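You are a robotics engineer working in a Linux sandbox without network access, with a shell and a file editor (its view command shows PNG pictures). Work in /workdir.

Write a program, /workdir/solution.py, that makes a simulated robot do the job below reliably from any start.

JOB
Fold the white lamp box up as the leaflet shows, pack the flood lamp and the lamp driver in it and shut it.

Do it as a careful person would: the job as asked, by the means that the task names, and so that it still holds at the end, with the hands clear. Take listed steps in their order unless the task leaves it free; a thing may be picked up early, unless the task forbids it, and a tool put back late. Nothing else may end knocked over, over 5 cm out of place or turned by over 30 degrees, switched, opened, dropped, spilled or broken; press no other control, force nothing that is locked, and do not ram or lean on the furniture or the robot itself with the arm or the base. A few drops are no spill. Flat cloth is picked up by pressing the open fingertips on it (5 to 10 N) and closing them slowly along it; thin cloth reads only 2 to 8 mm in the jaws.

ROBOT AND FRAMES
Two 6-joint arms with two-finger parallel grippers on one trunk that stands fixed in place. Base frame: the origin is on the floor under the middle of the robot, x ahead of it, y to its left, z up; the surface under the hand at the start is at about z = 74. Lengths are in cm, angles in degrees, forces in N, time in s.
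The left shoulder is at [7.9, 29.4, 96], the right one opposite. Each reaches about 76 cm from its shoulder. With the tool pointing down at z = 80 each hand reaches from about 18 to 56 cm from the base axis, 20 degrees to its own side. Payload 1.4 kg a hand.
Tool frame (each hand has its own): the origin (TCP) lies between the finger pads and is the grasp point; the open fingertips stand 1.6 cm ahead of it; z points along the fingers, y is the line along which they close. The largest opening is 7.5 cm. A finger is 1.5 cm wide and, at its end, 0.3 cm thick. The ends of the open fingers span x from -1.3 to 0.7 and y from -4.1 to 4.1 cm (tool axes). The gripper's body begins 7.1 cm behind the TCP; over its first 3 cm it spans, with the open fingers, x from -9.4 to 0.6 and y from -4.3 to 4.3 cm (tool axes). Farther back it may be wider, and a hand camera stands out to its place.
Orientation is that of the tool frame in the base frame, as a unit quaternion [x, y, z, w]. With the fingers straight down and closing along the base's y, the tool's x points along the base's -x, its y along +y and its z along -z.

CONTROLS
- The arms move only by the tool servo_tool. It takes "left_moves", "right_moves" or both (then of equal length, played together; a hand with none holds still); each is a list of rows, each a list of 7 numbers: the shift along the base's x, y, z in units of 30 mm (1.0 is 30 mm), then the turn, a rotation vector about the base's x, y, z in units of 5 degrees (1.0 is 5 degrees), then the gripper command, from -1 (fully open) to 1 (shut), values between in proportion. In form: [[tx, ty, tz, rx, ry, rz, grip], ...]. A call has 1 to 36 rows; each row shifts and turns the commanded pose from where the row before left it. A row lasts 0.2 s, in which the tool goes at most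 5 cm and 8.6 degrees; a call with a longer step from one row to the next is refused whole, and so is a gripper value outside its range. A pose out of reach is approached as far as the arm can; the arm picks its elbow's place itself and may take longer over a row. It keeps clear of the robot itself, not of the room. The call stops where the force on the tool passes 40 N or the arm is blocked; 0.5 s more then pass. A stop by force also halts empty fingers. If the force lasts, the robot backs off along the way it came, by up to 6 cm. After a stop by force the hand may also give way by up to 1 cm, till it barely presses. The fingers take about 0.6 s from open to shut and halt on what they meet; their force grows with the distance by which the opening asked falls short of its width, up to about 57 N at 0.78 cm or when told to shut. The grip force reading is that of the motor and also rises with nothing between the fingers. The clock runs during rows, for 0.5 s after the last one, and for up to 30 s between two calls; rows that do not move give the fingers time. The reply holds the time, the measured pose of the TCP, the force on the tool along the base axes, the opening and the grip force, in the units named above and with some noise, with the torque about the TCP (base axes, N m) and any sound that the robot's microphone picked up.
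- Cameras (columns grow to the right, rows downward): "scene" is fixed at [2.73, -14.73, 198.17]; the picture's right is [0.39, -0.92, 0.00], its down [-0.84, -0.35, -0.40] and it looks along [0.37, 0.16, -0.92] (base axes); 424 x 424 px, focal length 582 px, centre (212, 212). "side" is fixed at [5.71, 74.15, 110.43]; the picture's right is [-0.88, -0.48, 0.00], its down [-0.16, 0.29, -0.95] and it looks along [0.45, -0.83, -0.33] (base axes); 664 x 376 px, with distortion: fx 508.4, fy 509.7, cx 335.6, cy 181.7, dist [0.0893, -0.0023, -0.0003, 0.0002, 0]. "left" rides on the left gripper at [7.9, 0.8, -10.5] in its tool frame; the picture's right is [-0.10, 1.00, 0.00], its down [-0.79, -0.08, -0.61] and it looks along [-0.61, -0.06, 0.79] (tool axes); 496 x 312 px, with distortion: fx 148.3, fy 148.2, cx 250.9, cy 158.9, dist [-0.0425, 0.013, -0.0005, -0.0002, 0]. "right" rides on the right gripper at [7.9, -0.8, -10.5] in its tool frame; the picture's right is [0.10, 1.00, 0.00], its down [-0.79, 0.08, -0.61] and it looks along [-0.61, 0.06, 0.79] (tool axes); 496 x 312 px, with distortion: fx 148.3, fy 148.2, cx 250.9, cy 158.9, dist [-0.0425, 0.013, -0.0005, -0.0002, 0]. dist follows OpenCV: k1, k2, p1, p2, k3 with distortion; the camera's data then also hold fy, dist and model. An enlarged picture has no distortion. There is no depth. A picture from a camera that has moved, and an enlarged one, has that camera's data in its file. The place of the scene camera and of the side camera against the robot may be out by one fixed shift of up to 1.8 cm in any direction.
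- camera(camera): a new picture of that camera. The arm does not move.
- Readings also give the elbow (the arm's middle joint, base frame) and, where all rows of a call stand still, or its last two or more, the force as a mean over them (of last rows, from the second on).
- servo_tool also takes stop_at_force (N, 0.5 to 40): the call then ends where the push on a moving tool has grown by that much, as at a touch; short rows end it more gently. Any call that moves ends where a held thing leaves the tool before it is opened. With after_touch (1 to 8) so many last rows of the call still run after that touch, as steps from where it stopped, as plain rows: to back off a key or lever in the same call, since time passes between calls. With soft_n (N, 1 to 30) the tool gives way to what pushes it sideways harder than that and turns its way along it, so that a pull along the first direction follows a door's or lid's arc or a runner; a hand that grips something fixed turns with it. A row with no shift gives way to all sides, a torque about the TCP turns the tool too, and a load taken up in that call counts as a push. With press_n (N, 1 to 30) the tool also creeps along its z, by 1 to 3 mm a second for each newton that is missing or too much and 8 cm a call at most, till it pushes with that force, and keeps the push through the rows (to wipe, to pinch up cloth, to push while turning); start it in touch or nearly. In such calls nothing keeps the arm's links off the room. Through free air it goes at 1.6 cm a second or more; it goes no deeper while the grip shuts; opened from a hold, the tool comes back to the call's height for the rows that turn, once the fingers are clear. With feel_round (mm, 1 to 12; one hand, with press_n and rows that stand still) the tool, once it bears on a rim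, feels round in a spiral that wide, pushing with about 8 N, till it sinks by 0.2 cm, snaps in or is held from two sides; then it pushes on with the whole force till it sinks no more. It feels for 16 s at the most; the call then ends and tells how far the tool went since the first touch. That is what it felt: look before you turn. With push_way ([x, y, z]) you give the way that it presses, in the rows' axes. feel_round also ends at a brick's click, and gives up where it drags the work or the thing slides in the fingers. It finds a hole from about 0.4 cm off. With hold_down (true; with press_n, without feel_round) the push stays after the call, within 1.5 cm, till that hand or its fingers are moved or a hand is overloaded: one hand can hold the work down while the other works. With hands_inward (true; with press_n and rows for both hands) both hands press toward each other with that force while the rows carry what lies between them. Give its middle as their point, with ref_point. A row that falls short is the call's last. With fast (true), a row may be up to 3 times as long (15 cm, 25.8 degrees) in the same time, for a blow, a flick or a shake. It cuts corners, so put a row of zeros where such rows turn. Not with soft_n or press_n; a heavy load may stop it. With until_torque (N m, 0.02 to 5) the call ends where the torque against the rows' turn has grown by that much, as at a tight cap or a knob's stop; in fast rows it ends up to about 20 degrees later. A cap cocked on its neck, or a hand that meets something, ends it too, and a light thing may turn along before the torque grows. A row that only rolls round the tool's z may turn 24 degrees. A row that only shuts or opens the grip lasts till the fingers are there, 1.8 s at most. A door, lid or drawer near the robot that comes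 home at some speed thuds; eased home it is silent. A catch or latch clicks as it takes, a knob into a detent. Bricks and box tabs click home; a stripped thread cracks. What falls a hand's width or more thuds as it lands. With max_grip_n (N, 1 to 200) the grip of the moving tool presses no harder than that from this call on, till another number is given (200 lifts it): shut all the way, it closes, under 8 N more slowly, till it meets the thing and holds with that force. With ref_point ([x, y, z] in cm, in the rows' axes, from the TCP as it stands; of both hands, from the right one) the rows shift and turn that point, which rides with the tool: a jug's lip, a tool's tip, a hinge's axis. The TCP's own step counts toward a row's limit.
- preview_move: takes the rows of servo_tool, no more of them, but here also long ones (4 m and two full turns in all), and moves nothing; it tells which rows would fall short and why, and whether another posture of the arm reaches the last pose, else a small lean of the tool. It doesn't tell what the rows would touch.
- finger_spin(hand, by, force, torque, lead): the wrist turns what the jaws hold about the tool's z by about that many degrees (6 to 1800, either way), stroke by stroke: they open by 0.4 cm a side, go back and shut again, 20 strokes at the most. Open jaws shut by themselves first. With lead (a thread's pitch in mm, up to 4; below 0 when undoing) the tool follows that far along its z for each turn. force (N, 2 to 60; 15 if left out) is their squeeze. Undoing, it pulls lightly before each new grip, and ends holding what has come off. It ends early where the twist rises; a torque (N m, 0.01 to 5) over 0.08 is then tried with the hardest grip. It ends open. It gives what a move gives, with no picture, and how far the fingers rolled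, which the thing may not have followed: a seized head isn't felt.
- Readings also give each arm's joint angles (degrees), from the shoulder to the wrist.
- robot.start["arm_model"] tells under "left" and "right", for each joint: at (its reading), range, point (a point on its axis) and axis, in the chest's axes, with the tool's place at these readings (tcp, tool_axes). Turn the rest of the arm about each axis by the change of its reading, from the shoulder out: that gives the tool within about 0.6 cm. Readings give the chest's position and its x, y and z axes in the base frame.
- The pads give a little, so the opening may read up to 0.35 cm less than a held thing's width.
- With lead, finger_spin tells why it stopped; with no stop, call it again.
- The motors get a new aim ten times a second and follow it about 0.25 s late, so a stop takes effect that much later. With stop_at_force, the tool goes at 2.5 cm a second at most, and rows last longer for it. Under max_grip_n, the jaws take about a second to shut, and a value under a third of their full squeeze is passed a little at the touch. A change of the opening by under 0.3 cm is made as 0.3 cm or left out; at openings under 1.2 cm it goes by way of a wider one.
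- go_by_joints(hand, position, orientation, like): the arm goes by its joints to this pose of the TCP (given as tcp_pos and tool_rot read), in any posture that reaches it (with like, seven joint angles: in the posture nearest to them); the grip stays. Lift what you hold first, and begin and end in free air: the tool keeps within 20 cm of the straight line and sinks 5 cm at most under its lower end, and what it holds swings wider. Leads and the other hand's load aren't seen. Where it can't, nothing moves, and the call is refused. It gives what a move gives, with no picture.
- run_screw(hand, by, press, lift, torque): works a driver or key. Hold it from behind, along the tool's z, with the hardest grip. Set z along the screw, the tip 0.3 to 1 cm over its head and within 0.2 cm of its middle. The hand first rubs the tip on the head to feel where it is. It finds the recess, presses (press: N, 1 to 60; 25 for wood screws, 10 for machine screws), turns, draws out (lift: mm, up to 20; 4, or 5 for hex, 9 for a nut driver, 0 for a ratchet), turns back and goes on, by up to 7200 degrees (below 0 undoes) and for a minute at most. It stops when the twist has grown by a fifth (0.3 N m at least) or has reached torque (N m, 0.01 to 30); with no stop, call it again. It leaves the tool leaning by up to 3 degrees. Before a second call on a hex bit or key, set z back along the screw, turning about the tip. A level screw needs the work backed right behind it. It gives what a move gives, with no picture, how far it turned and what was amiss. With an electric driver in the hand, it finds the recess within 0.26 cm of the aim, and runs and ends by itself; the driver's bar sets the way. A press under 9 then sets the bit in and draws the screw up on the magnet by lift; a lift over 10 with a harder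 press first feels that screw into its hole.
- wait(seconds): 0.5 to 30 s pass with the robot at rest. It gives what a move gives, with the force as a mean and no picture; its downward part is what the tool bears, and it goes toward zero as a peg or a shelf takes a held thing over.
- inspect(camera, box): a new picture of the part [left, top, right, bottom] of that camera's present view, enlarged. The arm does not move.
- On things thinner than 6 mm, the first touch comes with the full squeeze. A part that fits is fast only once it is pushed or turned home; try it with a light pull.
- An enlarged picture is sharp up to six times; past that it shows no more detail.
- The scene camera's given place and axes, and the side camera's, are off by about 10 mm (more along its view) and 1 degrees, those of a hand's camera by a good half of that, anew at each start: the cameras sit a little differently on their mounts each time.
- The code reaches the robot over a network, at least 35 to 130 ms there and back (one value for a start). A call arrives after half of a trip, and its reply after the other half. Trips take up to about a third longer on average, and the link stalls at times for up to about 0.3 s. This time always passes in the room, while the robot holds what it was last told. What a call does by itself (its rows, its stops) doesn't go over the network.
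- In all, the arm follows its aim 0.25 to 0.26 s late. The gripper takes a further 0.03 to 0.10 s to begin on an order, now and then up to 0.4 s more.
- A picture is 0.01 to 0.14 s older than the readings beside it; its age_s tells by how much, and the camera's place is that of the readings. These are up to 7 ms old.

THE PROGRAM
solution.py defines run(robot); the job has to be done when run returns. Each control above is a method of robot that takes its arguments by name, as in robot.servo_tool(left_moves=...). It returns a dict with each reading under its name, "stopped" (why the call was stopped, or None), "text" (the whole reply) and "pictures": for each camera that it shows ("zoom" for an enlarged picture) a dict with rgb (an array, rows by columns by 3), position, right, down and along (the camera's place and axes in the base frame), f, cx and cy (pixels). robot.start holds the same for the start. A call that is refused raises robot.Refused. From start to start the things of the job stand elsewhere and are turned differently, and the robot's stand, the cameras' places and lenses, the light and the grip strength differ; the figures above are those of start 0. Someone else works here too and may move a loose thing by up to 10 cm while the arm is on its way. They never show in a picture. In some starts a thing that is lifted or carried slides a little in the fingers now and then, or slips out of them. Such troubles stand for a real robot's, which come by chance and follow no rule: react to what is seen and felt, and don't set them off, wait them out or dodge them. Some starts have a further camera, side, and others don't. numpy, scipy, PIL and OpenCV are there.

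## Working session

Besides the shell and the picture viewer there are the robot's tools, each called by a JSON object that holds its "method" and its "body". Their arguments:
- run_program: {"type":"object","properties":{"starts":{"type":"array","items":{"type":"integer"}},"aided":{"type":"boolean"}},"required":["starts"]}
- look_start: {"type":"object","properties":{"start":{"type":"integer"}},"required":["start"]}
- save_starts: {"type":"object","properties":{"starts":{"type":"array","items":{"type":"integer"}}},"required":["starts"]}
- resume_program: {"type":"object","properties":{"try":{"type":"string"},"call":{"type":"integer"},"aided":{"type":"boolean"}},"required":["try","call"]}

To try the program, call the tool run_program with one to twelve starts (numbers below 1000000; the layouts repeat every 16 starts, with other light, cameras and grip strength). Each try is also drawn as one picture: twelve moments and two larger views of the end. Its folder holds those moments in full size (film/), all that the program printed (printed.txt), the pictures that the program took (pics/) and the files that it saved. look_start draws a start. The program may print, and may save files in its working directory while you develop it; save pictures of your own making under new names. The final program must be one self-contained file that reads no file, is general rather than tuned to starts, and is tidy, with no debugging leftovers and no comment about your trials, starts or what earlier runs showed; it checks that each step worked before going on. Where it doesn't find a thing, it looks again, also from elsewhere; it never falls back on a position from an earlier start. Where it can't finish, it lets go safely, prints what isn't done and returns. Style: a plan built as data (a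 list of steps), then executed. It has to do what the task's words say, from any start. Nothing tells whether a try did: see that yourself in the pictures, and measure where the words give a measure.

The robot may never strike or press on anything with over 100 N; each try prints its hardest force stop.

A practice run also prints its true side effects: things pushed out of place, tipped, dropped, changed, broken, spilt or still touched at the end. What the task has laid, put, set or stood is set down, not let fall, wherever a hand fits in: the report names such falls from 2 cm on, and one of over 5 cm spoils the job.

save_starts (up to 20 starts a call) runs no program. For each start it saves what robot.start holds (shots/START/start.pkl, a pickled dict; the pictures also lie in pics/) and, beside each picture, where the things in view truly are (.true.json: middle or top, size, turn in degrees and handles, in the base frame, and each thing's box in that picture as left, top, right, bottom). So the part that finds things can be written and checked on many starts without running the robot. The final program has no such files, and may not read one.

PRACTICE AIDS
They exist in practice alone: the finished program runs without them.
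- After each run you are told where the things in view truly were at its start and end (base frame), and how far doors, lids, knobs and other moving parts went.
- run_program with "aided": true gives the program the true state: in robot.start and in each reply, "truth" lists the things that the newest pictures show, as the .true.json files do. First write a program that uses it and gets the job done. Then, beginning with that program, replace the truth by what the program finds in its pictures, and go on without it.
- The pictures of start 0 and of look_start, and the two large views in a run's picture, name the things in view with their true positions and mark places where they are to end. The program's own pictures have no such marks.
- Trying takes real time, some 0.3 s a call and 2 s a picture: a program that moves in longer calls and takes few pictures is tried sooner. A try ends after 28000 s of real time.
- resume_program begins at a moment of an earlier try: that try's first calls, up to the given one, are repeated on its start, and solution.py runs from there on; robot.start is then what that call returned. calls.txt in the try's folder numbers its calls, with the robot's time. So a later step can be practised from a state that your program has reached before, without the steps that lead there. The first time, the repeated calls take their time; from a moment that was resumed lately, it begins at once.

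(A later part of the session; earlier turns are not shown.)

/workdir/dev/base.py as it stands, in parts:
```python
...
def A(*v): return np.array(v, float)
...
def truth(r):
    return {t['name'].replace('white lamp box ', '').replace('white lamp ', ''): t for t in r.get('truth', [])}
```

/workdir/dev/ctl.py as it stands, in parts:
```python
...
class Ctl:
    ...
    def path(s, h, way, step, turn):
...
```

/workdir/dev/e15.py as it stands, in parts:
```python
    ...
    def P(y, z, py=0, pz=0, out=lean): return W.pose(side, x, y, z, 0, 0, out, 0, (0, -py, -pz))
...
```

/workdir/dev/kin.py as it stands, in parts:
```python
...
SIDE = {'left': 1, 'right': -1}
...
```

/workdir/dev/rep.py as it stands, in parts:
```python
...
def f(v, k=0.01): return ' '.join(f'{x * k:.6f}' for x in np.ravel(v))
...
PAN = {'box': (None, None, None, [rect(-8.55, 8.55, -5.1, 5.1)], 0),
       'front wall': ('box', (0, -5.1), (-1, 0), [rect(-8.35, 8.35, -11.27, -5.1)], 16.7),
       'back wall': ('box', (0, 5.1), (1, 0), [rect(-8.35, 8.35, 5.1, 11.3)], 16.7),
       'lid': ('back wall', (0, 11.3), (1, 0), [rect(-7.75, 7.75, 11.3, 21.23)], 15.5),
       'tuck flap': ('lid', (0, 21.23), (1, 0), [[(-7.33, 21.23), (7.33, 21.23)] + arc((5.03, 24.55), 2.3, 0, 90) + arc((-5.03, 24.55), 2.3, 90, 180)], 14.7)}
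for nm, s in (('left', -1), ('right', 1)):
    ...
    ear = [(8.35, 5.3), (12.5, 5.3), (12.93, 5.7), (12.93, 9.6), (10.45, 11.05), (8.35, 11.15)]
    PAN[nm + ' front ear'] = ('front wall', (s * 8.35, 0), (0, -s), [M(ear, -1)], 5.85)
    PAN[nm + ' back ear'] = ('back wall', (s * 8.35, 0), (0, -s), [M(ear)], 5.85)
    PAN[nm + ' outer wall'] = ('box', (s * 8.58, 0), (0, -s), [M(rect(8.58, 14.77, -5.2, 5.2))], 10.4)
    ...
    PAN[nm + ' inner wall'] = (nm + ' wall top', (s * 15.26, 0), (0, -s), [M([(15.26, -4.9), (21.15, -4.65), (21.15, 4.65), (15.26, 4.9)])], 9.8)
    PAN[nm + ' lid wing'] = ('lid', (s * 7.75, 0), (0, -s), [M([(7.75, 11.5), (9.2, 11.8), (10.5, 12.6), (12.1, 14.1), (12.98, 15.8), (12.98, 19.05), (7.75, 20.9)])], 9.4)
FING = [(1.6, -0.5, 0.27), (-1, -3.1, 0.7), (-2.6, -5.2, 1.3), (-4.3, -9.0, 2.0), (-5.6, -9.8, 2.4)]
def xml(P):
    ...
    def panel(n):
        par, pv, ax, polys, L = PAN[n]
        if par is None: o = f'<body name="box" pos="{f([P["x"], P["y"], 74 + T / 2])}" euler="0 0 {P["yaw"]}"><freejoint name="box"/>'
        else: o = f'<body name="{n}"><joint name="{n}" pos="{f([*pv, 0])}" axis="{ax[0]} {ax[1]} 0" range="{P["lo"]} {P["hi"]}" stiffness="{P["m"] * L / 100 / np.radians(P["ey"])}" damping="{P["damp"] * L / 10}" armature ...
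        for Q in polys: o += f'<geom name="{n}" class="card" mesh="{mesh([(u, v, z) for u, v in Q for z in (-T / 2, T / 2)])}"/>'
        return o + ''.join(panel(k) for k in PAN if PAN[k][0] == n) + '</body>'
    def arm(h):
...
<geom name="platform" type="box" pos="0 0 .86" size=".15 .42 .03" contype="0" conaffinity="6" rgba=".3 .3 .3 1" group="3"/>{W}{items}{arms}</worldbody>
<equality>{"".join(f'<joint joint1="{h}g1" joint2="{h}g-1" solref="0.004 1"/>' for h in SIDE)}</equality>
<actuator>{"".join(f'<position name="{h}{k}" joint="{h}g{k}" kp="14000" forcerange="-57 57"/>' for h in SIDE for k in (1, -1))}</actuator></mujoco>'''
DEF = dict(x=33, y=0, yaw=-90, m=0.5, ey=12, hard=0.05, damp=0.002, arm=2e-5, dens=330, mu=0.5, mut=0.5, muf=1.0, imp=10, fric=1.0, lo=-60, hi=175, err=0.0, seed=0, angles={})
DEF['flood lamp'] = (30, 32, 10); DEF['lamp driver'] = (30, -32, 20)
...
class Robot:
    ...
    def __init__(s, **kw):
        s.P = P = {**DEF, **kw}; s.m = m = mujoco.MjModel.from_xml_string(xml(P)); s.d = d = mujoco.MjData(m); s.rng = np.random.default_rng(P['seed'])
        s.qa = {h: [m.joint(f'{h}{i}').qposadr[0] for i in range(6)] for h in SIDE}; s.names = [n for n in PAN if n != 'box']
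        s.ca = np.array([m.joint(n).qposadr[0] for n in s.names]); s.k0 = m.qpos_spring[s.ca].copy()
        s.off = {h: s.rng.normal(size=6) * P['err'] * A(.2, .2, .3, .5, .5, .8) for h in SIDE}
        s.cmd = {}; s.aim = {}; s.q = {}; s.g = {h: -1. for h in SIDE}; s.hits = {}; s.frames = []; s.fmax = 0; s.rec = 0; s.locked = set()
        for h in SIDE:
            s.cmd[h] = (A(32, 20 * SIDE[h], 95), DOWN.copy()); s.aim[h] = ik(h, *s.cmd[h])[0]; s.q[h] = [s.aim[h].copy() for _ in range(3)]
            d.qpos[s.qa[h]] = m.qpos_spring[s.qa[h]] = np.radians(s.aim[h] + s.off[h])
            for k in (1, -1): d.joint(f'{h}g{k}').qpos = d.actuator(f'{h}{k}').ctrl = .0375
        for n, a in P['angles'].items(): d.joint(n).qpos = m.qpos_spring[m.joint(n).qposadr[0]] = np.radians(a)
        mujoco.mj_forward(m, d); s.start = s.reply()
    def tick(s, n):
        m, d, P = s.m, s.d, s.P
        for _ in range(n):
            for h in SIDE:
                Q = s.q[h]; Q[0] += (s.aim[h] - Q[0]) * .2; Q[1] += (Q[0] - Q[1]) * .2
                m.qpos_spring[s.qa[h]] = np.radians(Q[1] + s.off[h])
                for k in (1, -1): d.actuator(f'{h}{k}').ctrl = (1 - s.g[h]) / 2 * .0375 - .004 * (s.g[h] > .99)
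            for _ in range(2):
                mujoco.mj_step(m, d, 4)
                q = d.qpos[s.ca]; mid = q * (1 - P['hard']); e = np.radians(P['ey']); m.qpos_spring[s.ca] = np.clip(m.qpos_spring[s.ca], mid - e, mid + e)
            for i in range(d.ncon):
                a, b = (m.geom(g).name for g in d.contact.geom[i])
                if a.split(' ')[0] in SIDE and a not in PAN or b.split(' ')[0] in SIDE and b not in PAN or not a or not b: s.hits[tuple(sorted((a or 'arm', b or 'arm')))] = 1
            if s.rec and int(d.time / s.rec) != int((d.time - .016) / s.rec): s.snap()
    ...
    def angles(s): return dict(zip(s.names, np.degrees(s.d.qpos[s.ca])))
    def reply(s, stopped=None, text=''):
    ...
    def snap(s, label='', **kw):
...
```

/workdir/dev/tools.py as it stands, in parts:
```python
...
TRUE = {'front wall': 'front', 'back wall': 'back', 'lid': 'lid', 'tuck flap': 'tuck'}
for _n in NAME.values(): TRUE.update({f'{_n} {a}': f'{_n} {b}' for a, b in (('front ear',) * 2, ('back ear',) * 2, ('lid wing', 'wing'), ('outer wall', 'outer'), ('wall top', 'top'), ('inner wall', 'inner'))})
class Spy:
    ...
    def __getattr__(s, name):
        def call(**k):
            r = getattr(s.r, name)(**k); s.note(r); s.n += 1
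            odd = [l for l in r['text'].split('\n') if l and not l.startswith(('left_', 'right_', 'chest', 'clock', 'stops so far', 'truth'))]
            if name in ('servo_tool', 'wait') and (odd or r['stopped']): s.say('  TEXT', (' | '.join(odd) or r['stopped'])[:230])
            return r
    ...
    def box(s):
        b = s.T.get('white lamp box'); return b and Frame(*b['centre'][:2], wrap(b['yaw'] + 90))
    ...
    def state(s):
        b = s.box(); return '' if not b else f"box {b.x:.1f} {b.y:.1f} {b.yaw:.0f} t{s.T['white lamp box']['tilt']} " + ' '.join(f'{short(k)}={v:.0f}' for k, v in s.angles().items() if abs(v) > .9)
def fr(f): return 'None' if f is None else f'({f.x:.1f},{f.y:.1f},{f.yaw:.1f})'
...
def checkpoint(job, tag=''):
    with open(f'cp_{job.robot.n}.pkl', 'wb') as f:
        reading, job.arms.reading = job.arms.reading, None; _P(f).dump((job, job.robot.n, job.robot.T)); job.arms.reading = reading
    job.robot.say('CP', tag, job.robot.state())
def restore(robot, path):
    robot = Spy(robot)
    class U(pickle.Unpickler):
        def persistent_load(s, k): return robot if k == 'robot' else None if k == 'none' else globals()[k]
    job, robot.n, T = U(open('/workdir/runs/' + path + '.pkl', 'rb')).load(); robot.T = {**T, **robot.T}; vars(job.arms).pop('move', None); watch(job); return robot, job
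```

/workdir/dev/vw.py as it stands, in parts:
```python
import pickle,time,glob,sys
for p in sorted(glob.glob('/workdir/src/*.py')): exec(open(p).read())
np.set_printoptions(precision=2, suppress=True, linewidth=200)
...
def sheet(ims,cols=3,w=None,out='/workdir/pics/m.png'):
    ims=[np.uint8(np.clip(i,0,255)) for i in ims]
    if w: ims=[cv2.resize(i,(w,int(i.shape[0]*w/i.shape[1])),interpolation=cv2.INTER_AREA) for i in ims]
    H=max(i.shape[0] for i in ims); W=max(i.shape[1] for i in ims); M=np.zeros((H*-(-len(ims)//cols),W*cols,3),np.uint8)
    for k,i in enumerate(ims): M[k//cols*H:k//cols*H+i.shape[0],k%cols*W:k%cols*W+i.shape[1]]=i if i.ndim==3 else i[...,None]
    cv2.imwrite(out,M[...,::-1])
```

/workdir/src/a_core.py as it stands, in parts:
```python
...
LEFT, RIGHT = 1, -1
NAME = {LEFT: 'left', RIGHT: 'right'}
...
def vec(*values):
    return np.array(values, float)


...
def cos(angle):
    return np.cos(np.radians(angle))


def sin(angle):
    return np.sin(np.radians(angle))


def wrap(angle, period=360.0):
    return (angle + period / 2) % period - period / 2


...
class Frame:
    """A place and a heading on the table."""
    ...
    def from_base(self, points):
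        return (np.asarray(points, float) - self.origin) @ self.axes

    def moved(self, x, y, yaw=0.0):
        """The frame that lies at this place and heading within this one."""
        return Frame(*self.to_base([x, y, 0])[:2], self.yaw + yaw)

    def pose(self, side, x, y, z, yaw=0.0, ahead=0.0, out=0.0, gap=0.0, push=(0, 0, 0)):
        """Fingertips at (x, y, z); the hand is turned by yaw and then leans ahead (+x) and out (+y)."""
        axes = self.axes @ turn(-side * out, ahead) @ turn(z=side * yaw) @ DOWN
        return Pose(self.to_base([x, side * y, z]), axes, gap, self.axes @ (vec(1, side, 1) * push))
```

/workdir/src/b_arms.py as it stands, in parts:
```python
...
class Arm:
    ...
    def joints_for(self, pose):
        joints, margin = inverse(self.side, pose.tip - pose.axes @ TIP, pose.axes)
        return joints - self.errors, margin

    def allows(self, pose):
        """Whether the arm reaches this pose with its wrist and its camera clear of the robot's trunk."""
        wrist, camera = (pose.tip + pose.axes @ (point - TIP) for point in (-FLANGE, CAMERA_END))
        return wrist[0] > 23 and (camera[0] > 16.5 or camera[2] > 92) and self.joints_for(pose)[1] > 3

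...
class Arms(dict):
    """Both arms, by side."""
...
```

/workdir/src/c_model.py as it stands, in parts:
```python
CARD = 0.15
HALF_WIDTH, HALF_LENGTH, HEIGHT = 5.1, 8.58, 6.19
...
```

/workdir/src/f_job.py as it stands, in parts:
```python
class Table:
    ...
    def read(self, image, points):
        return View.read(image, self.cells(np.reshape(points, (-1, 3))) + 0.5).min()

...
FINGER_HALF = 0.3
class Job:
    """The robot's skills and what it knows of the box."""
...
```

```bash
cd /workdir; for s in 0 12; do echo == $s; grep -E 'FLICK|TUCK|REST|AT |HELD|LATER|UNDER|BACK|TEXT|CP' runs/020_start$s/log.txt | sed 's/box [-0-9. ]*t/t/' | cut -c1-200 | paste -sd'|' ; grep -B1 -E ' AT ' runs/020_start$s/log.txt | grep 'F\[' | cut -c1-120; done
```

```text
== 0
1:1s   TEXT left joints allow a turn about the tool's z of: [150.0, -100.0] | right joints allow a turn about the tool's z of: [100.0, -150.0]|4:4s   TEXT left joints allow a turn about the tool's z of: [70.0, -170.0] | right joints allow a turn about the tool's z of: [140.0, -100.0]|7:6s   TEXT left joints allow a turn about the tool's z of: [140.0, -100.0] | right joints allow a turn about the tool's z of: [70.0, -170.0]|10:9s   TEXT left joints allow a turn about the tool's z of: [130.0, -110.0] | right joints allow a turn about the tool's z of: [90.0, -150.0]|13:11s   TEXT left joints allow a turn about the tool's z of: [140.0, -110.0] | right joints allow a turn about the tool's z of: [160.0, -80.0]|16:12s   TEXT right joints allow a turn about the tool's z of: [160.0, -80.0]|17:15s   TEXT right joints allow a turn about the tool's z of: [160.0, -80.0]|18:16s   TEXT right joints allow a turn about the tool's z of: [160.0, -80.0]|19:18s   TEXT right joints allow a turn about the tool's z of: [130.0, -120.0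]|20:21s   TEXT right joints allow a turn about the tool's z of: [130.0, -120.0]|21:22s   TEXT right joints allow a turn about the tool's z of: [130.0, -120.0]|22:25s   TEXT left joints allow a turn about the tool's z of: [30.0, -210.0] | right joints allow a turn about the tool's z of: [110.0, -140.0]|25:26s   TEXT left joints allow a turn about the tool's z of: [40.0, -200.0]|26:29s   TEXT left joints allow a turn about the tool's z of: [40.0, -200.0]|27:30s   TEXT left joints allow a turn about the tool's z of: [40.0, -200.0]|28:33s   TEXT left joints allow a turn about the tool's z of: [110.0, -130.0]|29:35s   TEXT left joints allow a turn about the tool's z of: [110.0, -130.0]|30:36s   TEXT left joints allow a turn about the tool's z of: [110.0, -130.0]|31:39s   TEXT left joints allow a turn about the tool's z of: [90.0, -150.0] | right joints allow a turn about the tool's z of: [50.0, -190.0]|32:41s   TEXT left joints allow a turn about the tool's z of: [90.0, -140.0] | right joints allow a turn about the tool's z of: [50.0, -190.0]|33:47s   TEXT left joints allow a turn about the tool's z of: [140.0, -110.0] | right joints allow a turn about the tool's z of: [80.0, -160.0]|34:49s   TEXT left joints allow a turn about the tool's z of: [130.0, -110.0] | right joints allow a turn about the tool's z of: [90.0, -150.0]|35:50s   TEXT left joints allow a turn about the tool's z of: [150.0, -100.0] | right joints allow a turn about the tool's z of: [90.0, -150.0]|37:50s CP placed t0 |38:52s   TEXT left joints allow a turn about the tool's z of: [160.0, -80.0] | right joints allow a turn about the tool's z of: [100.0, -140.0]|39:54s   TEXT left joints allow a turn about the tool's z of: [150.0, -90.0]|40:56s   TEXT right joints allow a turn about the tool's z of: [90.0, -150.0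]|41:59s   TEXT right joints allow a turn about the tool's z of: [90.0, -150.0]|42:61s   TEXT right joints allow a turn about the tool's z of: [80.0, -150.0]|42:61s FLICK t0 front=66|43:64s   TEXT right joints allow a turn about the tool's z of: [110.0, -130.0]|43:64s REST t0 front=31|43:64s CP  t0 front=31|44:66s   TEXT right joints allow a turn about the tool's z of: [90.0, -150.0]|44:66s AT t0 front=140 lfe=-2 rfe=-2|45:68s   TEXT right joints allow a turn about the tool's z of: [100.0, -140.0]|46:70s   TEXT right joints allow a turn about the tool's z of: [110.0, -130.0]|46:70s REST t0 front=71|47:72s   TEXT right joints allow a turn about the tool's z of: [90.0, -150.0]|48:74s   TEXT right joints allow a turn about the tool's z of: [90.0, -150.0]|48:74s AT t0 front=152 lfe=-28 rfe=-28|49:76s   TEXT right joints allow a turn about the tool's z of: [100.0, -140.0]|50:77s   TEXT right joints allow a turn about the tool's z of: [110.0, -130.0]|50:77s REST t0 front=82 lfe=-15 rfe=-15|50:77s CP  t0 front=82 lfe=-15 rfe=-15|51:98s LATER t0 front=82 lfe=-15 rfe=-15|52:102s   TEXT right joints allow a turn about the tool's z of: [90.0, -150.0]|52:102s BACKAT 70 t0 front=73 lfe=-15 rfe=-15|53:104s   TEXT right joints allow a turn about the tool's z of: [100.0, -140.0]|53:104s REST t0 front=74 lfe=-15 rfe=-15|54:107s   TEXT right joints allow a turn about the tool's z of: [90.0, -150.0]|54:107s AT 90 t0 front=97 lfe=-15 rfe=-15|55:109s   TEXT right joints allow a turn about the tool's z of: [110.0, -140.0]|56:110s   TEXT right joints allow a turn about the tool's z of: [110.0, -130.0]|56:110s REST t0 front=82 lfe=-15 rfe=-15|57:114s   TEXT right joints allow a turn about the tool's z of: [90.0, -140.0]|57:114s BACKAT 30 t0 front=48 lfe=-5 rfe=-5|58:117s   TEXT right joints allow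 a turn about the tool's z of: [100.0, -140.0]|58:117s REST t0 front=64 lfe=-9 rfe=-9|59:121s   TEXT right joints allow a turn about the tool's z of: [90.0, -150.0]|59:121s AT 100 t0 front=102 lfe=-11 rfe=-11|60:122s   TEXT right joints allow a turn about the tool's z of: [110.0, -140.0]|61:123s   TEXT right joints allow a turn about the tool's z of: [110.0, -130.0]|61:123s REST t0 front=82 lfe=-11 rfe=-11
44:66s   r[-1.5 -2.7  2.8]e[0.2 0.1 0.4]F[-4 -3  5] box 35.9 -3.5 87 t0 front=140 lfe=-2 rfe=-2
48:74s   r[-0.9 -2.7  1.9]e[ 0.2 -0.   1.3]F[-2 -3 13] box 35.9 -3.5 87 t0 front=152 lfe=-28 rfe=-28
54:107s   r[-4.6 -2.4  4.4]e[-0.1  0.8  0.2]F[ 0 -1  0] box 35.8 -3.5 87 t0 front=97 lfe=-15 rfe=-15
59:121s   r[-4.1 -2.4  4.4]e[-0.1  0.6  0.2]F[-1 -1  1] box 35.8 -3.5 87 t0 front=102 lfe=-11 rfe=-11
== 12
1:1s   TEXT left joints allow a turn about the tool's z of: [150.0, -100.0] | right joints allow a turn about the tool's z of: [100.0, -150.0]|4:4s   TEXT left joints allow a turn about the tool's z of: [110.0, -130.0] | right joints allow a turn about the tool's z of: [170.0, -80.0]|7:7s   TEXT left joints allow a turn about the tool's z of: [180.0, -60.0] | right joints allow a turn about the tool's z of: [100.0, -150.0]|10:9s   TEXT left joints allow a turn about the tool's z of: [170.0, -80.0] | right joints allow a turn about the tool's z of: [110.0, -140.0]|13:14s   TEXT left joints allow a turn about the tool's z of: [180.0, 0.0] | right joints allow a turn about the tool's z of: [150.0, -90.0]|14:16s   TEXT left hand out of reach, approached as far as the arm can: row 10 (row 10: joint 6 at its end (1 is at the shoulder); short by 1.1 cm and 2.0 degrees) | left joints allow a turn about the|15:17s   TEXT left hand out of reach, approached as far as the arm can: row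 2 (row 2: joint 6 at its end (1 is at the shoulder); short by 2.2 cm and 5.0 degrees) | left joints allow a turn about the t|16:19s   TEXT left joints allow a turn about the tool's z of: [220.0, -20.0] | right joints allow a turn about the tool's z of: [140.0, -100.0] | stopped in row 4 (right hand): the force on the tool p|17:22s   TEXT left joints allow a turn about the tool's z of: [150.0, -90.0] | right joints allow a turn about the tool's z of: [100.0, -150.0]|20:26s   TEXT left joints allow a turn about the tool's z of: [160.0, 0.0] | right joints allow a turn about the tool's z of: [140.0, -90.0]|21:28s   TEXT left joints allow a turn about the tool's z of: [190.0, 0.0] | right joints allow a turn about the tool's z of: [140.0, -100.0]|22:34s   TEXT left joints allow a turn about the tool's z of: [180.0, -60.0] | right joints allow a turn about the tool's z of: [110.0, -130.0]|23:36s   TEXT left joints allow a turn about the tool's z of: [180.0, -60.0] | right joints allow a turn about the tool's z of: [110.0, -130.0]|24:38s   TEXT left joints allow a turn about the tool's z of: [150.0, -90.0] | right joints allow a turn about the tool's z of: [100.0, -150.0]|27:42s   TEXT left joints allow a turn about the tool's z of: [160.0, -10.0] | right joints allow a turn about the tool's z of: [140.0, -100.0]|28:43s   TEXT left hand out of reach, approached as far as the arm can: row 5 (row 5: the arm would meet the robot's body; short by 0.4 cm and 1.0 degrees) | left joints allow a turn about the tool's |29:49s   TEXT left joints allow a turn about the tool's z of: [180.0, -60.0] | right joints allow a turn about the tool's z of: [110.0, -130.0]|30:51s   TEXT left joints allow a turn about the tool's z of: [180.0, -60.0] | right joints allow a turn about the tool's z of: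 [110.0, -130.0]|31:52s   TEXT left joints allow a turn about the tool's z of: [150.0, -90.0] | right joints allow a turn about the tool's z of: [100.0, -150.0]|34:55s   TEXT left joints allow a turn about the tool's z of: [160.0, -80.0] | right joints allow a turn about the tool's z of: [120.0, -120.0]|35:57s   TEXT left joints allow a turn about the tool's z of: [170.0, -70.0] | right joints allow a turn about the tool's z of: [110.0, -130.0]|36:60s   TEXT left joints allow a turn about the tool's z of: [150.0, -90.0] | right joints allow a turn about the tool's z of: [110.0, -130.0]|37:61s   TEXT left joints allow a turn about the tool's z of: [150.0, -90.0] | right joints allow a turn about the tool's z of: [110.0, -130.0]|38:62s   TEXT left joints allow a turn about the tool's z of: [150.0, -90.0] | right joints allow a turn about the tool's z of: [100.0, -150.0]|41:65s   TEXT left joints allow a turn about the tool's z of: [160.0, -80.0] | right joints allow a turn about the tool's z of: [120.0, -120.0] | stopped in row 6 (right hand): the force on the tool p|42:68s   TEXT left joints allow a turn about the tool's z of: [160.0, -70.0] | right joints allow a turn about the tool's z of: [110.0, -130.0]|43:70s   TEXT left joints allow a turn about the tool's z of: [150.0, -90.0] | right joints allow a turn about the tool's z of: [100.0, -140.0]|44:71s   TEXT left joints allow a turn about the tool's z of: [150.0, -90.0] | right joints allow a turn about the tool's z of: [110.0, -130.0]|45:72s   TEXT left joints allow a turn about the tool's z of: [150.0, -90.0] | right joints allow a turn about the tool's z of: [90.0, -150.0]|47:72s CP placed t0 |48:75s   TEXT left joints allow a turn about the tool's z of: [150.0, -90.0] | right joints allow a turn about the tool's z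 of: [90.0, -150.0]|49:77s   TEXT right joints allow a turn about the tool's z of: [90.0, -150.0]|50:79s   TEXT left joints allow a turn about the tool's z of: [160.0, -80.0]|51:82s   TEXT left joints allow a turn about the tool's z of: [170.0, -70.0]|52:84s   TEXT left joints allow a turn about the tool's z of: [170.0, -70.0]|52:84s FLICK t0 |53:86s   TEXT left joints allow a turn about the tool's z of: [160.0, -80.0]|54:88s   TEXT left joints allow a turn about the tool's z of: [170.0, -70.0]|55:91s   TEXT left joints allow a turn about the tool's z of: [170.0, -70.0]|55:91s FLICK t0 front=9|56:92s   TEXT left joints allow a turn about the tool's z of: [160.0, -80.0]|57:95s   TEXT left joints allow a turn about the tool's z of: [170.0, -70.0]|58:98s   TEXT left joints allow a turn about the tool's z of: [170.0, -70.0]|58:98s FLICK t0 front=45|59:100s   TEXT left joints allow a turn about the tool's z of: [150.0, -90.0]|59:100s REST t0 front=39|59:100s CP  t0 front=39|60:103s   TEXT left joints allow a turn about the tool's z of: [170.0, -70.0]|60:103s AT t0 front=139 lfe=-2 rfe=-2|61:105s   TEXT left joints allow a turn about the tool's z of: [150.0, -90.0]|62:106s   TEXT left joints allow a turn about the tool's z of: [140.0, -100.0]|62:106s REST t0 front=71 lfe=-1 rfe=-1|63:109s   TEXT left joints allow a turn about the tool's z of: [170.0, -70.0]|64:111s   TEXT left joints allow a turn about the tool's z of: [170.0, -70.0]|64:111s AT t0 front=152 lfe=-28 rfe=-28|65:113s   TEXT left joints allow a turn about the tool's z of: [160.0, -90.0]|66:114s   TEXT left joints allow a turn about the tool's z of: [140.0, -100.0]|66:114s REST t0 front=81 lfe=-15 rfe=-15|66:114s CP  t0 front=81 lfe=-15 rfe=-15|67:135s LATER t0 front=81 lfe=-15 rfe=-15|68:139s   TEXT left joints allow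 a turn about the tool's z of: [160.0, -80.0]|68:139s BACKAT 70 t0 front=74 lfe=-15 rfe=-15|69:141s   TEXT left joints allow a turn about the tool's z of: [150.0, -90.0]|69:141s REST t0 front=74 lfe=-15 rfe=-15|70:144s   TEXT left joints allow a turn about the tool's z of: [160.0, -80.0]|70:144s AT 90 t0 front=97 lfe=-15 rfe=-15|71:146s   TEXT left joints allow a turn about the tool's z of: [150.0, -90.0]|72:147s   TEXT left joints allow a turn about the tool's z of: [140.0, -100.0]|72:147s REST t0 front=81 lfe=-15 rfe=-15|73:151s   TEXT left joints allow a turn about the tool's z of: [160.0, -80.0]|73:151s BACKAT 30 t2 front=54 back=2 lfe=-16 rfe=-16|74:153s   TEXT left joints allow a turn about the tool's z of: [150.0, -90.0]|74:153s REST t0 front=73 lfe=-14 rfe=-14|75:157s   TEXT left joints allow a turn about the tool's z of: [160.0, -80.0]|75:157s AT 100 t0 front=104 lfe=-14 rfe=-14|76:158s   TEXT left joints allow a turn about the tool's z of: [150.0, -90.0]|77:160s   TEXT left joints allow a turn about the tool's z of: [140.0, -100.0]|77:160s REST t0 front=81 lfe=-14 rfe=-14
60:103s   l[-1.2  2.9  3.3]e[ 0.5 -0.3  0.9]F[-3  1  4] box 33.7 5.1 -79 t0 front=139 lfe=-2 rfe=-2
64:111s   l[-0.6  3.   2.2]e[ 0.5 -0.2  1.6]F[-2  2 12] box 33.7 5.1 -79 t0 front=152 lfe=-28 rfe=-28
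70:144s   l[-4.5  2.9  5.2]e[ 0.5 -0.8  1. ]F[-1  0  0] box 33.7 5.1 -79 t0 front=97 lfe=-15 rfe=-15
75:157s   l[-3.9  3.   5.2]e[ 0.6 -0.8  1. ]F[-2  0  0] box 33.7 5.1 -79 t0 front=104 lfe=-14 rfe=-14
```

```bash
cd /workdir
sed -i "s/'stops so far', 'truth'))\]/'stops so far', 'truth')) and 'joints allow' not in l]/" dev/tools.py; ls -lt /tmp/*.py | head -20; cat /tmp/s1.py 2>/dev/null | head -60
```

```text
-rw-r--r-- 1 agent agent 1742 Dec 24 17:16 /tmp/s2.py
-rw-r--r-- 1 agent agent 1625 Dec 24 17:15 /tmp/p1.py
-rw-r--r-- 1 agent agent  818 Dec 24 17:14 /tmp/i1.py
-rw-r--r-- 1 agent agent 1474 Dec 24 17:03 /tmp/c1.py
-rw-r--r-- 1 agent agent  849 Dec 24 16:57 /tmp/t3.py
-rw-r--r-- 1 agent agent 2390 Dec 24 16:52 /tmp/s1.py
-rw-r--r-- 1 agent agent  578 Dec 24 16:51 /tmp/fit.py
-rw-r--r-- 1 agent agent 1348 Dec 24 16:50 /tmp/cal.py
-rw-r--r-- 1 agent agent 1118 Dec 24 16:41 /tmp/t2.py
-rw-r--r-- 1 agent agent  430 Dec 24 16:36 /tmp/t1.py
-rw-r--r-- 1 agent agent  661 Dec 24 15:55 /tmp/p.py
-rw-r--r-- 1 agent agent  484 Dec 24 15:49 /tmp/k.py
-rw-r--r-- 1 agent agent 1853 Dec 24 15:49 /tmp/f.py
-rw-r--r-- 1 agent agent  889 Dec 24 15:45 /tmp/g.py
-rw-r--r-- 1 agent agent  945 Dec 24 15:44 /tmp/a.py
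exec(open('/workdir/dev/h.py').read())
def hold(g,side,x,y,o,F=15,other=None):
    k='L' if side>0 else 'R'; kw={}
    g.go(**{k:[(x,y,2)+o]}); g.go(**{k:[(x,y,.15)+o,(x,y,.15)+o+(0,(0,0,-F/2)),(x,y,.15)+o+(0,(0,0,-F))]},step=.8)
def flick(g,side,edge,n,o,radius,angles,push=5,keep=4,step=6,snap=0):
    n=vec(*n,0); e=vec(*edge,0)+n*.3; k='L' if side>0 else 'R'
    def P(p,F=(0,0,0)): return tuple(p)+o+(0,F)
    g.go(**{k:[P(e+n*.7+[0,0,2])]})
    g.go(**{k:[P(e+n*.7),P(e+n*.7,(0,0,-5))]},step=.8)
    z=g.box.from_base(g.a[side].pose().tip)[2]; e[2]=z
    m=vec(np.sign(n[0]),0,0) if abs(n[0])>.7 else vec(0,1,0)
    W=[P(e,-n*push-[0,0,N]) for N in (5,3.5,2,.5,-1)]
    W+=[P(e+m*radius*(cos(a)-1)+[0,0,radius*sin(a)],-keep*(n*cos(a)+[0,0,sin(a)])) for a in angles]
    g.go(**{k:W},step=step,tag='flick',snap=snap)
    p=g.box.from_base(g.a[side].aim.tip)*[1,side,1]
    g.go(**{k:[P(p+n*3+[0,0,2])]},tag='off',snap=snap)
def back(g,lean=7,angles=(15,30,45),keep=2,cy=9.5,**k):
    o=(-90,-3,35); g.go(R=[(-1,1,10)+o], L=[(21,cy+.3,8,65)]); hold(g,-1,-1,1,o)
    flick(g,1,(20.9-(cy-7.75)*.354,cy),(.943,.333),(65,-lean*.943,-lean*.333),15.3,angles,keep=keep,**k)
def front(g,lean=7,y=3,out=35,angles=(55,),**k):
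    o=(-90,0,40); g.go(R=[(0,2,8)+o], L=[(-12.3,y+6,12,-90,lean,out)]); hold(g,-1,0,2,o)
    flick(g,1,(-11.27,y),(-1,0),(-90,lean,out),6.2,angles,**k)
def side(g,lean=7,x=-2.5,angles=(45,),yaw=0,r=7,**k):
    o=(-90,0,35); g.go(R=[(-1,0,8)+o], L=[(x,22,8,yaw,0,-lean)]); hold(g,-1,-1,0,o)
    flick(g,1,(x,21.15),(0,1),(yaw,0,-lean),r,angles,**k)
def trial(a):
    fn,kw,P=a; g=Rig(x=28 if fn=='back' else 35,verbose=0,**P); globals()[fn](g,**kw); g.see()
    return '/'.join(f'{g.ang[k]:.0f}' for k in dict(back=('back wall','lid'),front=('front wall',),side=('left outer wall','left wall top','left inner wall'))[fn])
VAR=[dict(),dict(imp=3),dict(m=1.0),dict(m=1.0,imp=3),dict(fric=1.4,err=1,seed=1),dict(fric=.7,err=1,seed=2),dict(err=1,seed=3,imp=5)]
if __name__=='__main__':
    from multiprocessing import Pool
    with Pool(2) as p:
        for fn,kw in [('back',{}),('back',dict(keep=1.2)),('back',dict(angles=(22,45),step=7)),('front',{}),('front',dict(angles=(35,70))),('front',dict(angles=(80,),step=9)),('side',{}),('side',dict(angles=(70,),step=9)),('side',dict(angles=(50,),r=12,step=12))]:
            print(fn,kw,*p.map(trial,[(fn,kw,P) for P in VAR]))
```

View /workdir/runs/020_start0/film/11_123s.png

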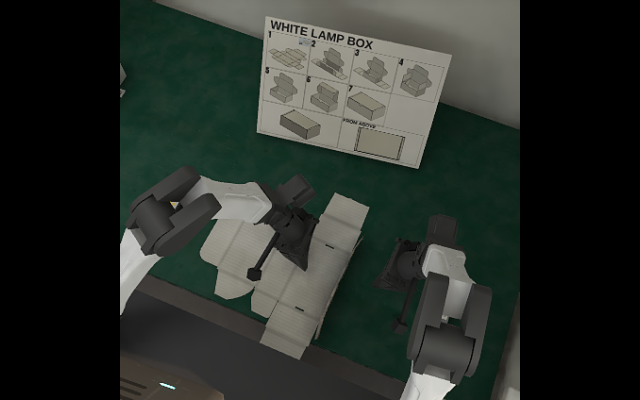

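```bash
cd /workdir; python - <<'E'
s=open('dev/rep.py').read()
s=s.replace('''stiffness="{P["m"] * L / 100 / np.radians(P["ey"])}"''','''stiffness="{P["k"] * L * .573}" frictionloss="{P["fl"] / 100}" solreffriction="0.004 1" solimpfriction="0.99 0.999 0.001"''')
s=s.replace("m=0.5, ey=12, hard=0.05,","k=.018, fl=1.35, ey=23.5, keep=.6, lock=.25,").replace("mut=0.5","mut=1.0").replace("hi=175","hi=150")
s=s.replace("""q = d.qpos[s.ca]; mid = q * (1 - P['hard']); e = np.radians(P['ey']); m.qpos_spring[s.ca] = np.clip(m.qpos_spring[s.ca], mid - e, mid + e)""",
"""q = d.qpos[s.ca]; e = np.radians(P['ey']); s.top = np.maximum(s.top, q); m.qpos_spring[s.ca] = np.minimum(np.clip(m.qpos_spring[s.ca], q - e, q + e), P['keep'] * np.maximum(s.top - e, 0))
            for h, k in (('left', -1), ('right', 1)):
                b, w = d.body('box'), d.body(h + ' inner wall'); tab = (w.xpos + w.xmat.reshape(3, 3) @ A(k * .2115, 0, 0) - b.xpos) @ b.xmat.reshape(3, 3) * 100
                if h not in s.locked and np.hypot(tab[0] - k * 8.09, tab[2] - .3) < P['lock']: s.locked.add(h); d.eq_active[m.eq(h + 'lock').id] = 1""")
s=s.replace("s.k0 = m.qpos_spring[s.ca].copy()","s.top = np.zeros(len(s.ca))")
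s=s.replace("""for n, a in P['angles'].items(): d.joint(n).qpos = m.qpos_spring[m.joint(n).qposadr[0]] = np.radians(a)""",
"""for n, a in P['angles'].items():
            d.joint(n).qpos = np.radians(a); ref = max(0, a - P['fl'] / P['k'] / PAN[n][4]); m.qpos_spring[m.joint(n).qposadr[0]] = np.radians(ref); s.top[s.names.index(n)] = np.radians(ref / P['keep'] + P['ey'])""")
s=s.replace("""<equality>{""","""<equality>{"".join(f'<connect name="{h}lock" site1="{h}tab" site2="{h}slot" active="false" solref="0.02 1"/>' for h in SIDE)}{""")
s=s.replace("""        return o + ''.join(panel(k)""","""        for h, k in (('left', -1), ('right', 1)):
            if n == 'box': o += f'<site name="{h}slot" pos="{f((k * 8.09, 0, .3))}"/>'
            if n == h + ' inner wall': o += f'<site name="{h}tab" pos="{f((k * 21.15, 0, 0))}"/>'
        return o + ''.join(panel(k)""")
open('dev/rep.py','w').write(s)
E
cat > dev/h.py <<'E'
"""harness for the replica: exec the src parts, with truth-based seeing"""
import sys, time, os, glob, copy; sys.path.insert(0, '/workdir/dev')
import rep
from rep import Robot
for p in sorted(glob.glob('/workdir/src/*.py')): exec(compile(open(p).read(), p, 'exec'))
np.set_printoptions(precision=1, suppress=True, linewidth=220)
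def short(n): return ''.join(w[0] for w in n.split()) if ' ' in n else n
TRUE = {'front wall': 'front', 'back wall': 'back', 'lid': 'lid', 'tuck flap': 'tuck'}
for _n in NAME.values(): TRUE.update({f'{_n} {a}': f'{_n} {b}' for a, b in (('front ear',) * 2, ('back ear',) * 2, ('lid wing', 'wing'), ('outer wall', 'outer'), ('wall top', 'top'), ('inner wall', 'inner'))})
UNTRUE = {v: k for k, v in TRUE.items()}
class Rig(Job):
    def __init__(s, v=1, yaw=0, angles={}, noise=0, snap=0, **kw):
        s.robot = s.r = Robot(yaw=yaw - 90, angles={UNTRUE[k]: a for k, a in angles.items()}, **kw); s.arms = Arms(s.r); s.v, s.noise, s.snap = v, noise, snap; s.items = {}; s.rng = np.random.default_rng(kw.get('seed', 0) + 50); s.see(); s.limits = []
    def true(s):
        b = rep.truth(s.r.reply())['box']; return Frame(*b['centre'][:2], wrap(b['yaw'] + 90)), {TRUE[k]: a for k, a in s.r.angles().items()}, b['tilt']
    def see(s, *a, **k):
        s.box, s.angles, _ = s.true(); s.box = s.box.moved(*s.rng.normal(size=3) * s.noise * vec(1, 1, 3))
    def state(s):
        b, a, t = s.true(); return f'{b.x:.1f} {b.y:.1f} {b.yaw:.0f} t{t} ' + ' '.join(f'{short(k)}={v:.0f}' for k, v in a.items() if abs(v) > 1.5) + ' ' + ''.join(h[0].upper() for h in s.r.locked)
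    def go(s, ways, frame=None, **k):
        s.r.hits = {}; ok = Job.go(s, ways, frame, **k); t = s.arms.reading['text']
        if t: s.limits.append(t)
        if s.snap: s.r.snap(str(len(s.r.frames)))
        if s.v: print(f"{len(s.r.frames) - 1}|{s.r.d.time:.0f}s", *[f"{NAME[side][0]}{s.box.from_base(s.arms[side].pose().tip)}F{s.arms[side].force.round().astype(int)}" for side in ways], s.state(), t,
              sorted({'-'.join(short(x) if x in rep.PAN else x.split('.')[0].replace('left ', 'L').replace('right ', 'R').replace('finger', 'f') for x in k) for k in s.r.hits}) if s.v > 1 else '')
        return ok
VAR = [dict(), dict(mu=1., imp=3), dict(k=.025, fl=1.8), dict(mu=.3, k=.013, fl=1.), dict(fric=1.4, err=1, seed=1, noise=.25), dict(fric=.7, err=1, seed=2, noise=.25, mu=1.), dict(err=1, seed=3, imp=5, noise=.25, mut=.7), dict(err=1, seed=4, noise=.25, mu=.8)]
def many(trial, cases):
    from multiprocessing import Pool
    with Pool(2) as p: return p.map(trial, cases, 1)
E
cat > /tmp/k1.py <<'E'
exec(open('/workdir/dev/h.py').read())
g=Rig(0)
# pinch on the front wall while the box turns from +90 to 0
for side in (1,-1):
  for cx,cy0 in ((34,-4),(34,0),(39,-4),(39,0)):
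    best=[]
    for py in (-5,0,5):
      for hy in (-90,90):
        for lean in (0,-15,15,-30,30):
          ok=[]
          for yaw in range(90,-1,-10):
            t=1-yaw/90; F=Frame(cx+(max(37,cx)-cx)*t,cy0*(1-t),yaw)
            p=F.pose(1,-5.1,py,4.3,hy,0,lean); ok.append(g.arms[side].joints_for(p)[1] if g.arms[side].allows(p) else -1)
          best.append((min(ok),py,hy,lean))
    print(side,cx,cy0,[(round(a),b,c,d) for a,b,c,d in sorted(best)[::-1][:5]])
E
python /tmp/k1.py
```

```text
1 34 -4 [(39, 0, -90, 30), (30, -5, -90, 30), (25, 0, -90, 15), (21, 5, -90, 0), (13, -5, -90, 15)]
1 34 0 [(53, 0, -90, 30), (43, -5, -90, 30), (38, 0, -90, 15), (33, 5, -90, 0), (25, -5, -90, 15)]
1 39 -4 [(39, 5, -90, 30), (30, 0, -90, 30), (25, 5, -90, 15), (19, -5, -90, 30), (13, 0, -90, 15)]
1 39 0 [(48, 5, -90, 30), (43, 0, -90, 30), (38, 5, -90, 15), (31, -5, -90, 30), (25, 0, -90, 15)]
-1 34 -4 [(-1, 5, 90, 30), (-1, 5, 90, 15), (-1, 5, 90, 0), (-1, 5, 90, -15), (-1, 5, 90, -30)]
-1 34 0 [(-1, 5, 90, 30), (-1, 5, 90, 15), (-1, 5, 90, 0), (-1, 5, 90, -15), (-1, 5, 90, -30)]
-1 39 -4 [(-1, 5, 90, 30), (-1, 5, 90, 15), (-1, 5, 90, 0), (-1, 5, 90, -15), (-1, 5, 90, -30)]
-1 39 0 [(-1, 5, 90, 30), (-1, 5, 90, 15), (-1, 5, 90, 0), (-1, 5, 90, -15), (-1, 5, 90, -30)]
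```

```bash
cd /workdir; cat > src/g_fold.py <<'E'
def between(first, last, spacing=15):
    return np.linspace(first, last, int(abs(last - first) / spacing) + 2)


def outside(angle, radius):
    """Where a fingertip touches the outside of a panel folded by this angle: across from its crease, and above."""
    return radius * cos(angle) + FINGER_HALF * sin(angle), radius * sin(angle) - FINGER_HALF * cos(angle)


def press_down(job, side, frame, x, y, ahead, out, other):
    """One hand comes down on the card and keeps it pressed on the table, while the other goes to its own start."""
    job.go({side: [(x, y, 9, 0, ahead, out), (x, y, 1, 0, ahead, out)], -side: [other]}, frame)
    job.go({side: [(x, y, CARD, 0, ahead, out, 0, (0, 0, -force)) for force in (0, 15)]}, frame, step=0.45)


def flick(job, side, frame, x, edge, radius):
    """A fingertip pushes against a flat panel's cut edge and carries it up by friction."""
    def pose(y, z, push=0, press=0):
        return x, y, z, 0, 0, -5, 0, (0, -push, -press)
    y = edge + FINGER_HALF
    job.go({side: [pose(y + 1, 5), pose(y + 1, 1)]}, frame)
    job.go({side: [pose(y + 1, 0), pose(y + 1, 0, 0, 5), pose(y, 0, 10, 5)]}, frame, step=0.45)
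    z = frame.from_base(job.arms[side].pose().tip)[2]
    way = [pose(y, z, 10, press) for press in (3.5, 2, 0.5, -1)]
    way += [pose(y + radius * (cos(angle) - 1), z + radius * sin(angle), push) for angle, push in ((10, 10), (20, 10), (30, 10), (45, 9), (62, 5))]
    job.go({side: way}, frame, step=2)
    job.go({side: [pose(y - radius / 2, radius, 0), (x, y + 2, 5, 0, 0, 30)]}, frame)


def crosswise(job):
    """The side on which the lid lies, and a frame with the left hand's +y or the right hand's -y toward its end of the blank."""
    side = LEFT if wrap(job.box.yaw) > 0 else RIGHT
    return side, job.box.moved(0, 0, -90 * side)


def wall_arc(x, first, last, force, leans):
    """A fingertip on the outside of the front or back wall takes it from one angle to another."""
    way = []
    for angle in between(first, last):
        across, z = outside(angle, 4.2)
        slant = np.interp(angle, (0, 90, 120), (150, 60, 30))
        way.append((x, HALF_WIDTH + across, z, 0, 0, np.interp(angle, (40, 90, 130), leans), 0, (0, -force * sin(slant), -force * cos(slant))))
    return way


def fold_front(job):
    lid_side, frame = crosswise(job)
    side = -lid_side
    press_down(job, lid_side, frame, 1, 1.5, 0, 32, (2.5, 15, 9))
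    for _ in range(5):
        if job.angles['front'] > 20:
            break
        flick(job, side, frame, 2.5, 11.27, HEIGHT)
        job.see()
    leans = (50, 25, 25)
    job.go({side: [(2.5, 13, 3, 0, 0, 45)] + wall_arc(2.5, 12, 90, 1, leans) + wall_arc(2.5, 100, 145, 4, leans)}, frame, step=2)
    job.go({side: wall_arc(2.5, 150, 160, 6, leans)}, frame, step=0.6)
    job.go({side: wall_arc(2.5, 150, 70, 0, leans) + [(2.5, 13, 5, 0, 0, 30)]}, frame, step=2)
    job.go({lid_side: [(1, 1.5, 1, 0, 0, 32), (1, 6, 9, 0, 0, 30)]}, frame)
    job.see()


def fold_back(job):
    side, frame = crosswise(job)
    press_down(job, -side, frame, 0, -0.5, 0, 22, (0, 29, 9))
    for _ in range(5):
        if job.angles['tuck'] + job.angles['lid'] + job.angles['back'] > 22:
            break
        flick(job, side, frame, 0, 26.85, 5.6)
        job.see()
    job.go({side: [(0, 29, 2.5, 0, 0, 45), (0, 26, 1.0, 0, 0, 50), (0, 23.8, 0.9, 0, 0, 50)]}, frame, step=2)
    leans = (50, 42, 30)
    job.go({side: [(0, 22.5, 5, 0, 0, 50), (0, 20, 8.5, 0, 0, 50), (0, 14, 9.5, 0, 0, 50), (0, 8.5, 6.5, 0, 0, 46)] + wall_arc(0, 90, 112, 3, leans)}, frame, step=2)
    job.go({-side: [(0, -0.5, 0.5, 0, 0, 22), (0, 3, 7.5, 0, 0, 35), (0, 9, 9, 0, 0, 40), (0, 22, 12, 0, 0, 20)]}, frame)
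    job.go({side: wall_arc(0, 115, 145, 4, leans)}, frame, step=1)
    job.go({side: wall_arc(0, 150, 160, 6, leans)}, frame, step=0.6)
    job.go({side: wall_arc(0, 150, 70, 0, leans) + [(0, 15, 5, 0, 0, 45), (0, 22, 12, 0, 0, 10)]}, frame, step=1.5)
    job.see()
E
cat > /tmp/r1.py <<'E'
exec(open('/workdir/dev/h.py').read())
def trial(P):
    g=Rig(0,yaw=88,x=35,y=-2,**{**P,'flood lamp':(45,-45,0),'lamp driver':(30,-45,0)}); fold_front(g); a=g.state(); fold_back(g); return a,g.state(),round(g.r.d.time),g.limits[:1]
if len(sys.argv)>1:
    for r in many(trial,VAR): print(*r)
else:
    g=Rig(2,yaw=88,x=35,y=-2,snap=1,**{'flood lamp':(45,-45,0),'lamp driver':(30,-45,0)}); g.r.VIEW=dict(az=180,el=8,at=(0,4,11),half=26); fold_front(g); fold_back(g); g.r.frames=g.r.frames[-8:]; g.r.sheet(4,8)
E
python /tmp/r1.py | cut -c1-200
```

```text
0|2s l[ 1.7 -0.9  0.9]F[0 0 0] r[-15.1  -2.5   9.1]F[0 0 0] 35.0 -2.0 88 t0    []
1|4s l[ 1.6 -0.8  0.2]F[ 0  0 17] 35.0 -2.0 88 t0    ['box-Lf1']
2|6s r[-12.6  -2.3   1. ]F[0 0 0] 35.0 -2.0 88 t0    ['box-Lf1']
3|9s r[-11.5  -2.4   0. ]F[ -1 -12   6] 35.0 -2.0 88 t0    ['Rf1-table', 'box-Lf1', 'fw-Rf1']
4|11s r[-6.1 -2.8  5.9]F[0 0 0] 35.0 -1.9 88 t0 front=28   ['Rf1-table', 'box-Lf1', 'fw-Rf1']
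5|13s r[-13.6  -2.5   5. ]F[0 0 0] 35.0 -1.9 88 t0 front=27   ['box-Lf1']
6|17s r[-2.5 -2.1  2.7]F[ 0 -3  4] 35.0 -1.9 88 t0 front=137   ['box-Lf1', 'fw-Rf1']
7|18s r[-1.9 -2.1  1.9]F[-1 -5  7] 35.0 -1.9 88 t0 front=152   ['box-Lf1', 'fw-Rf-1', 'fw-Rf1']
8|21s r[-13.   -2.6   5. ]F[0 0 0] 35.0 -1.9 88 t0 front=80   ['box-Lf1', 'fw-Rf-1', 'fw-Rf1']
9|22s l[ 5.7 -1.1  9.1]F[0 0 0] 35.0 -1.9 88 t0 front=80   ['box-Lf1']
10|24s r[0.4 0.2 1. ]F[0 0 0] l[28.9 -0.1  8.9]F[0 0 0] 35.0 -1.9 88 t0 front=79   []
11|26s r[0.3 0.2 0.2]F[ 0  0 17] 35.0 -1.9 88 t0 front=78   ['box-Rf-1']
12|28s l[28.2  0.1  1.1]F[0 0 0] 35.0 -1.9 88 t0 front=78   ['box-Rf-1']
13|31s l[27.1  0.1  0. ]F[ 0 11  6] 35.0 -1.9 88 t0 front=78   ['Lf-1-table', 'Lf-1-tf', 'box-Rf-1']
14|33s l[22.4 -0.   5.1]F[0 0 0] 35.0 -2.0 88 t0 front=77 tuck=25   ['Lf-1-table', 'Lf-1-tf', 'box-Rf-1']
15|35s l[29.2 -0.1  5. ]F[0 0 0] 35.0 -2.0 88 t0 front=77 tuck=24   ['box-Rf-1']
16|36s l[24.4  0.3  0.7]F[-1  2  0] 35.0 -2.0 88 t0 front=77 tuck=34   ['Lf-1-tf', 'box-Rf-1']
17|41s l[5.2 0.3 3.9]F[0 6 5] 35.0 -2.0 88 t0 front=77 back=13 lid=146 tuck=-62   ['Lf-1-lid', 'Lf-1-tf', 'Lf1-lid', 'Rbody-tf', 'box-Rf-1']
18|43s r[-21.7  -0.1  12. ]F[0 0 0] 35.0 -2.1 88 t0 front=77 back=21 lid=146 tuck=-42   ['Lf1-lid', 'Rbody-tf', 'box-Rf-1']
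19|45s l[1.5 0.3 3.2]F[-1  2  4] 35.0 -2.1 88 t0 front=71 back=63 lid=141 tuck=-48   ['Lf1-lid']
20|46s l[0.7 0.2 2.2]F[0 1 5] 35.0 -2.1 88 t0 front=68 back=68 lid=143 tuck=-56   ['Lf1-lid']
21|50s l[22.  -0.1 12. ]F[0 0 0] 35.0 -2.2 88 t0 front=74 back=25 lid=75 tuck=-40   ['Lbody-tf', 'Lf-1-lid', 'Lf1-lid']
```

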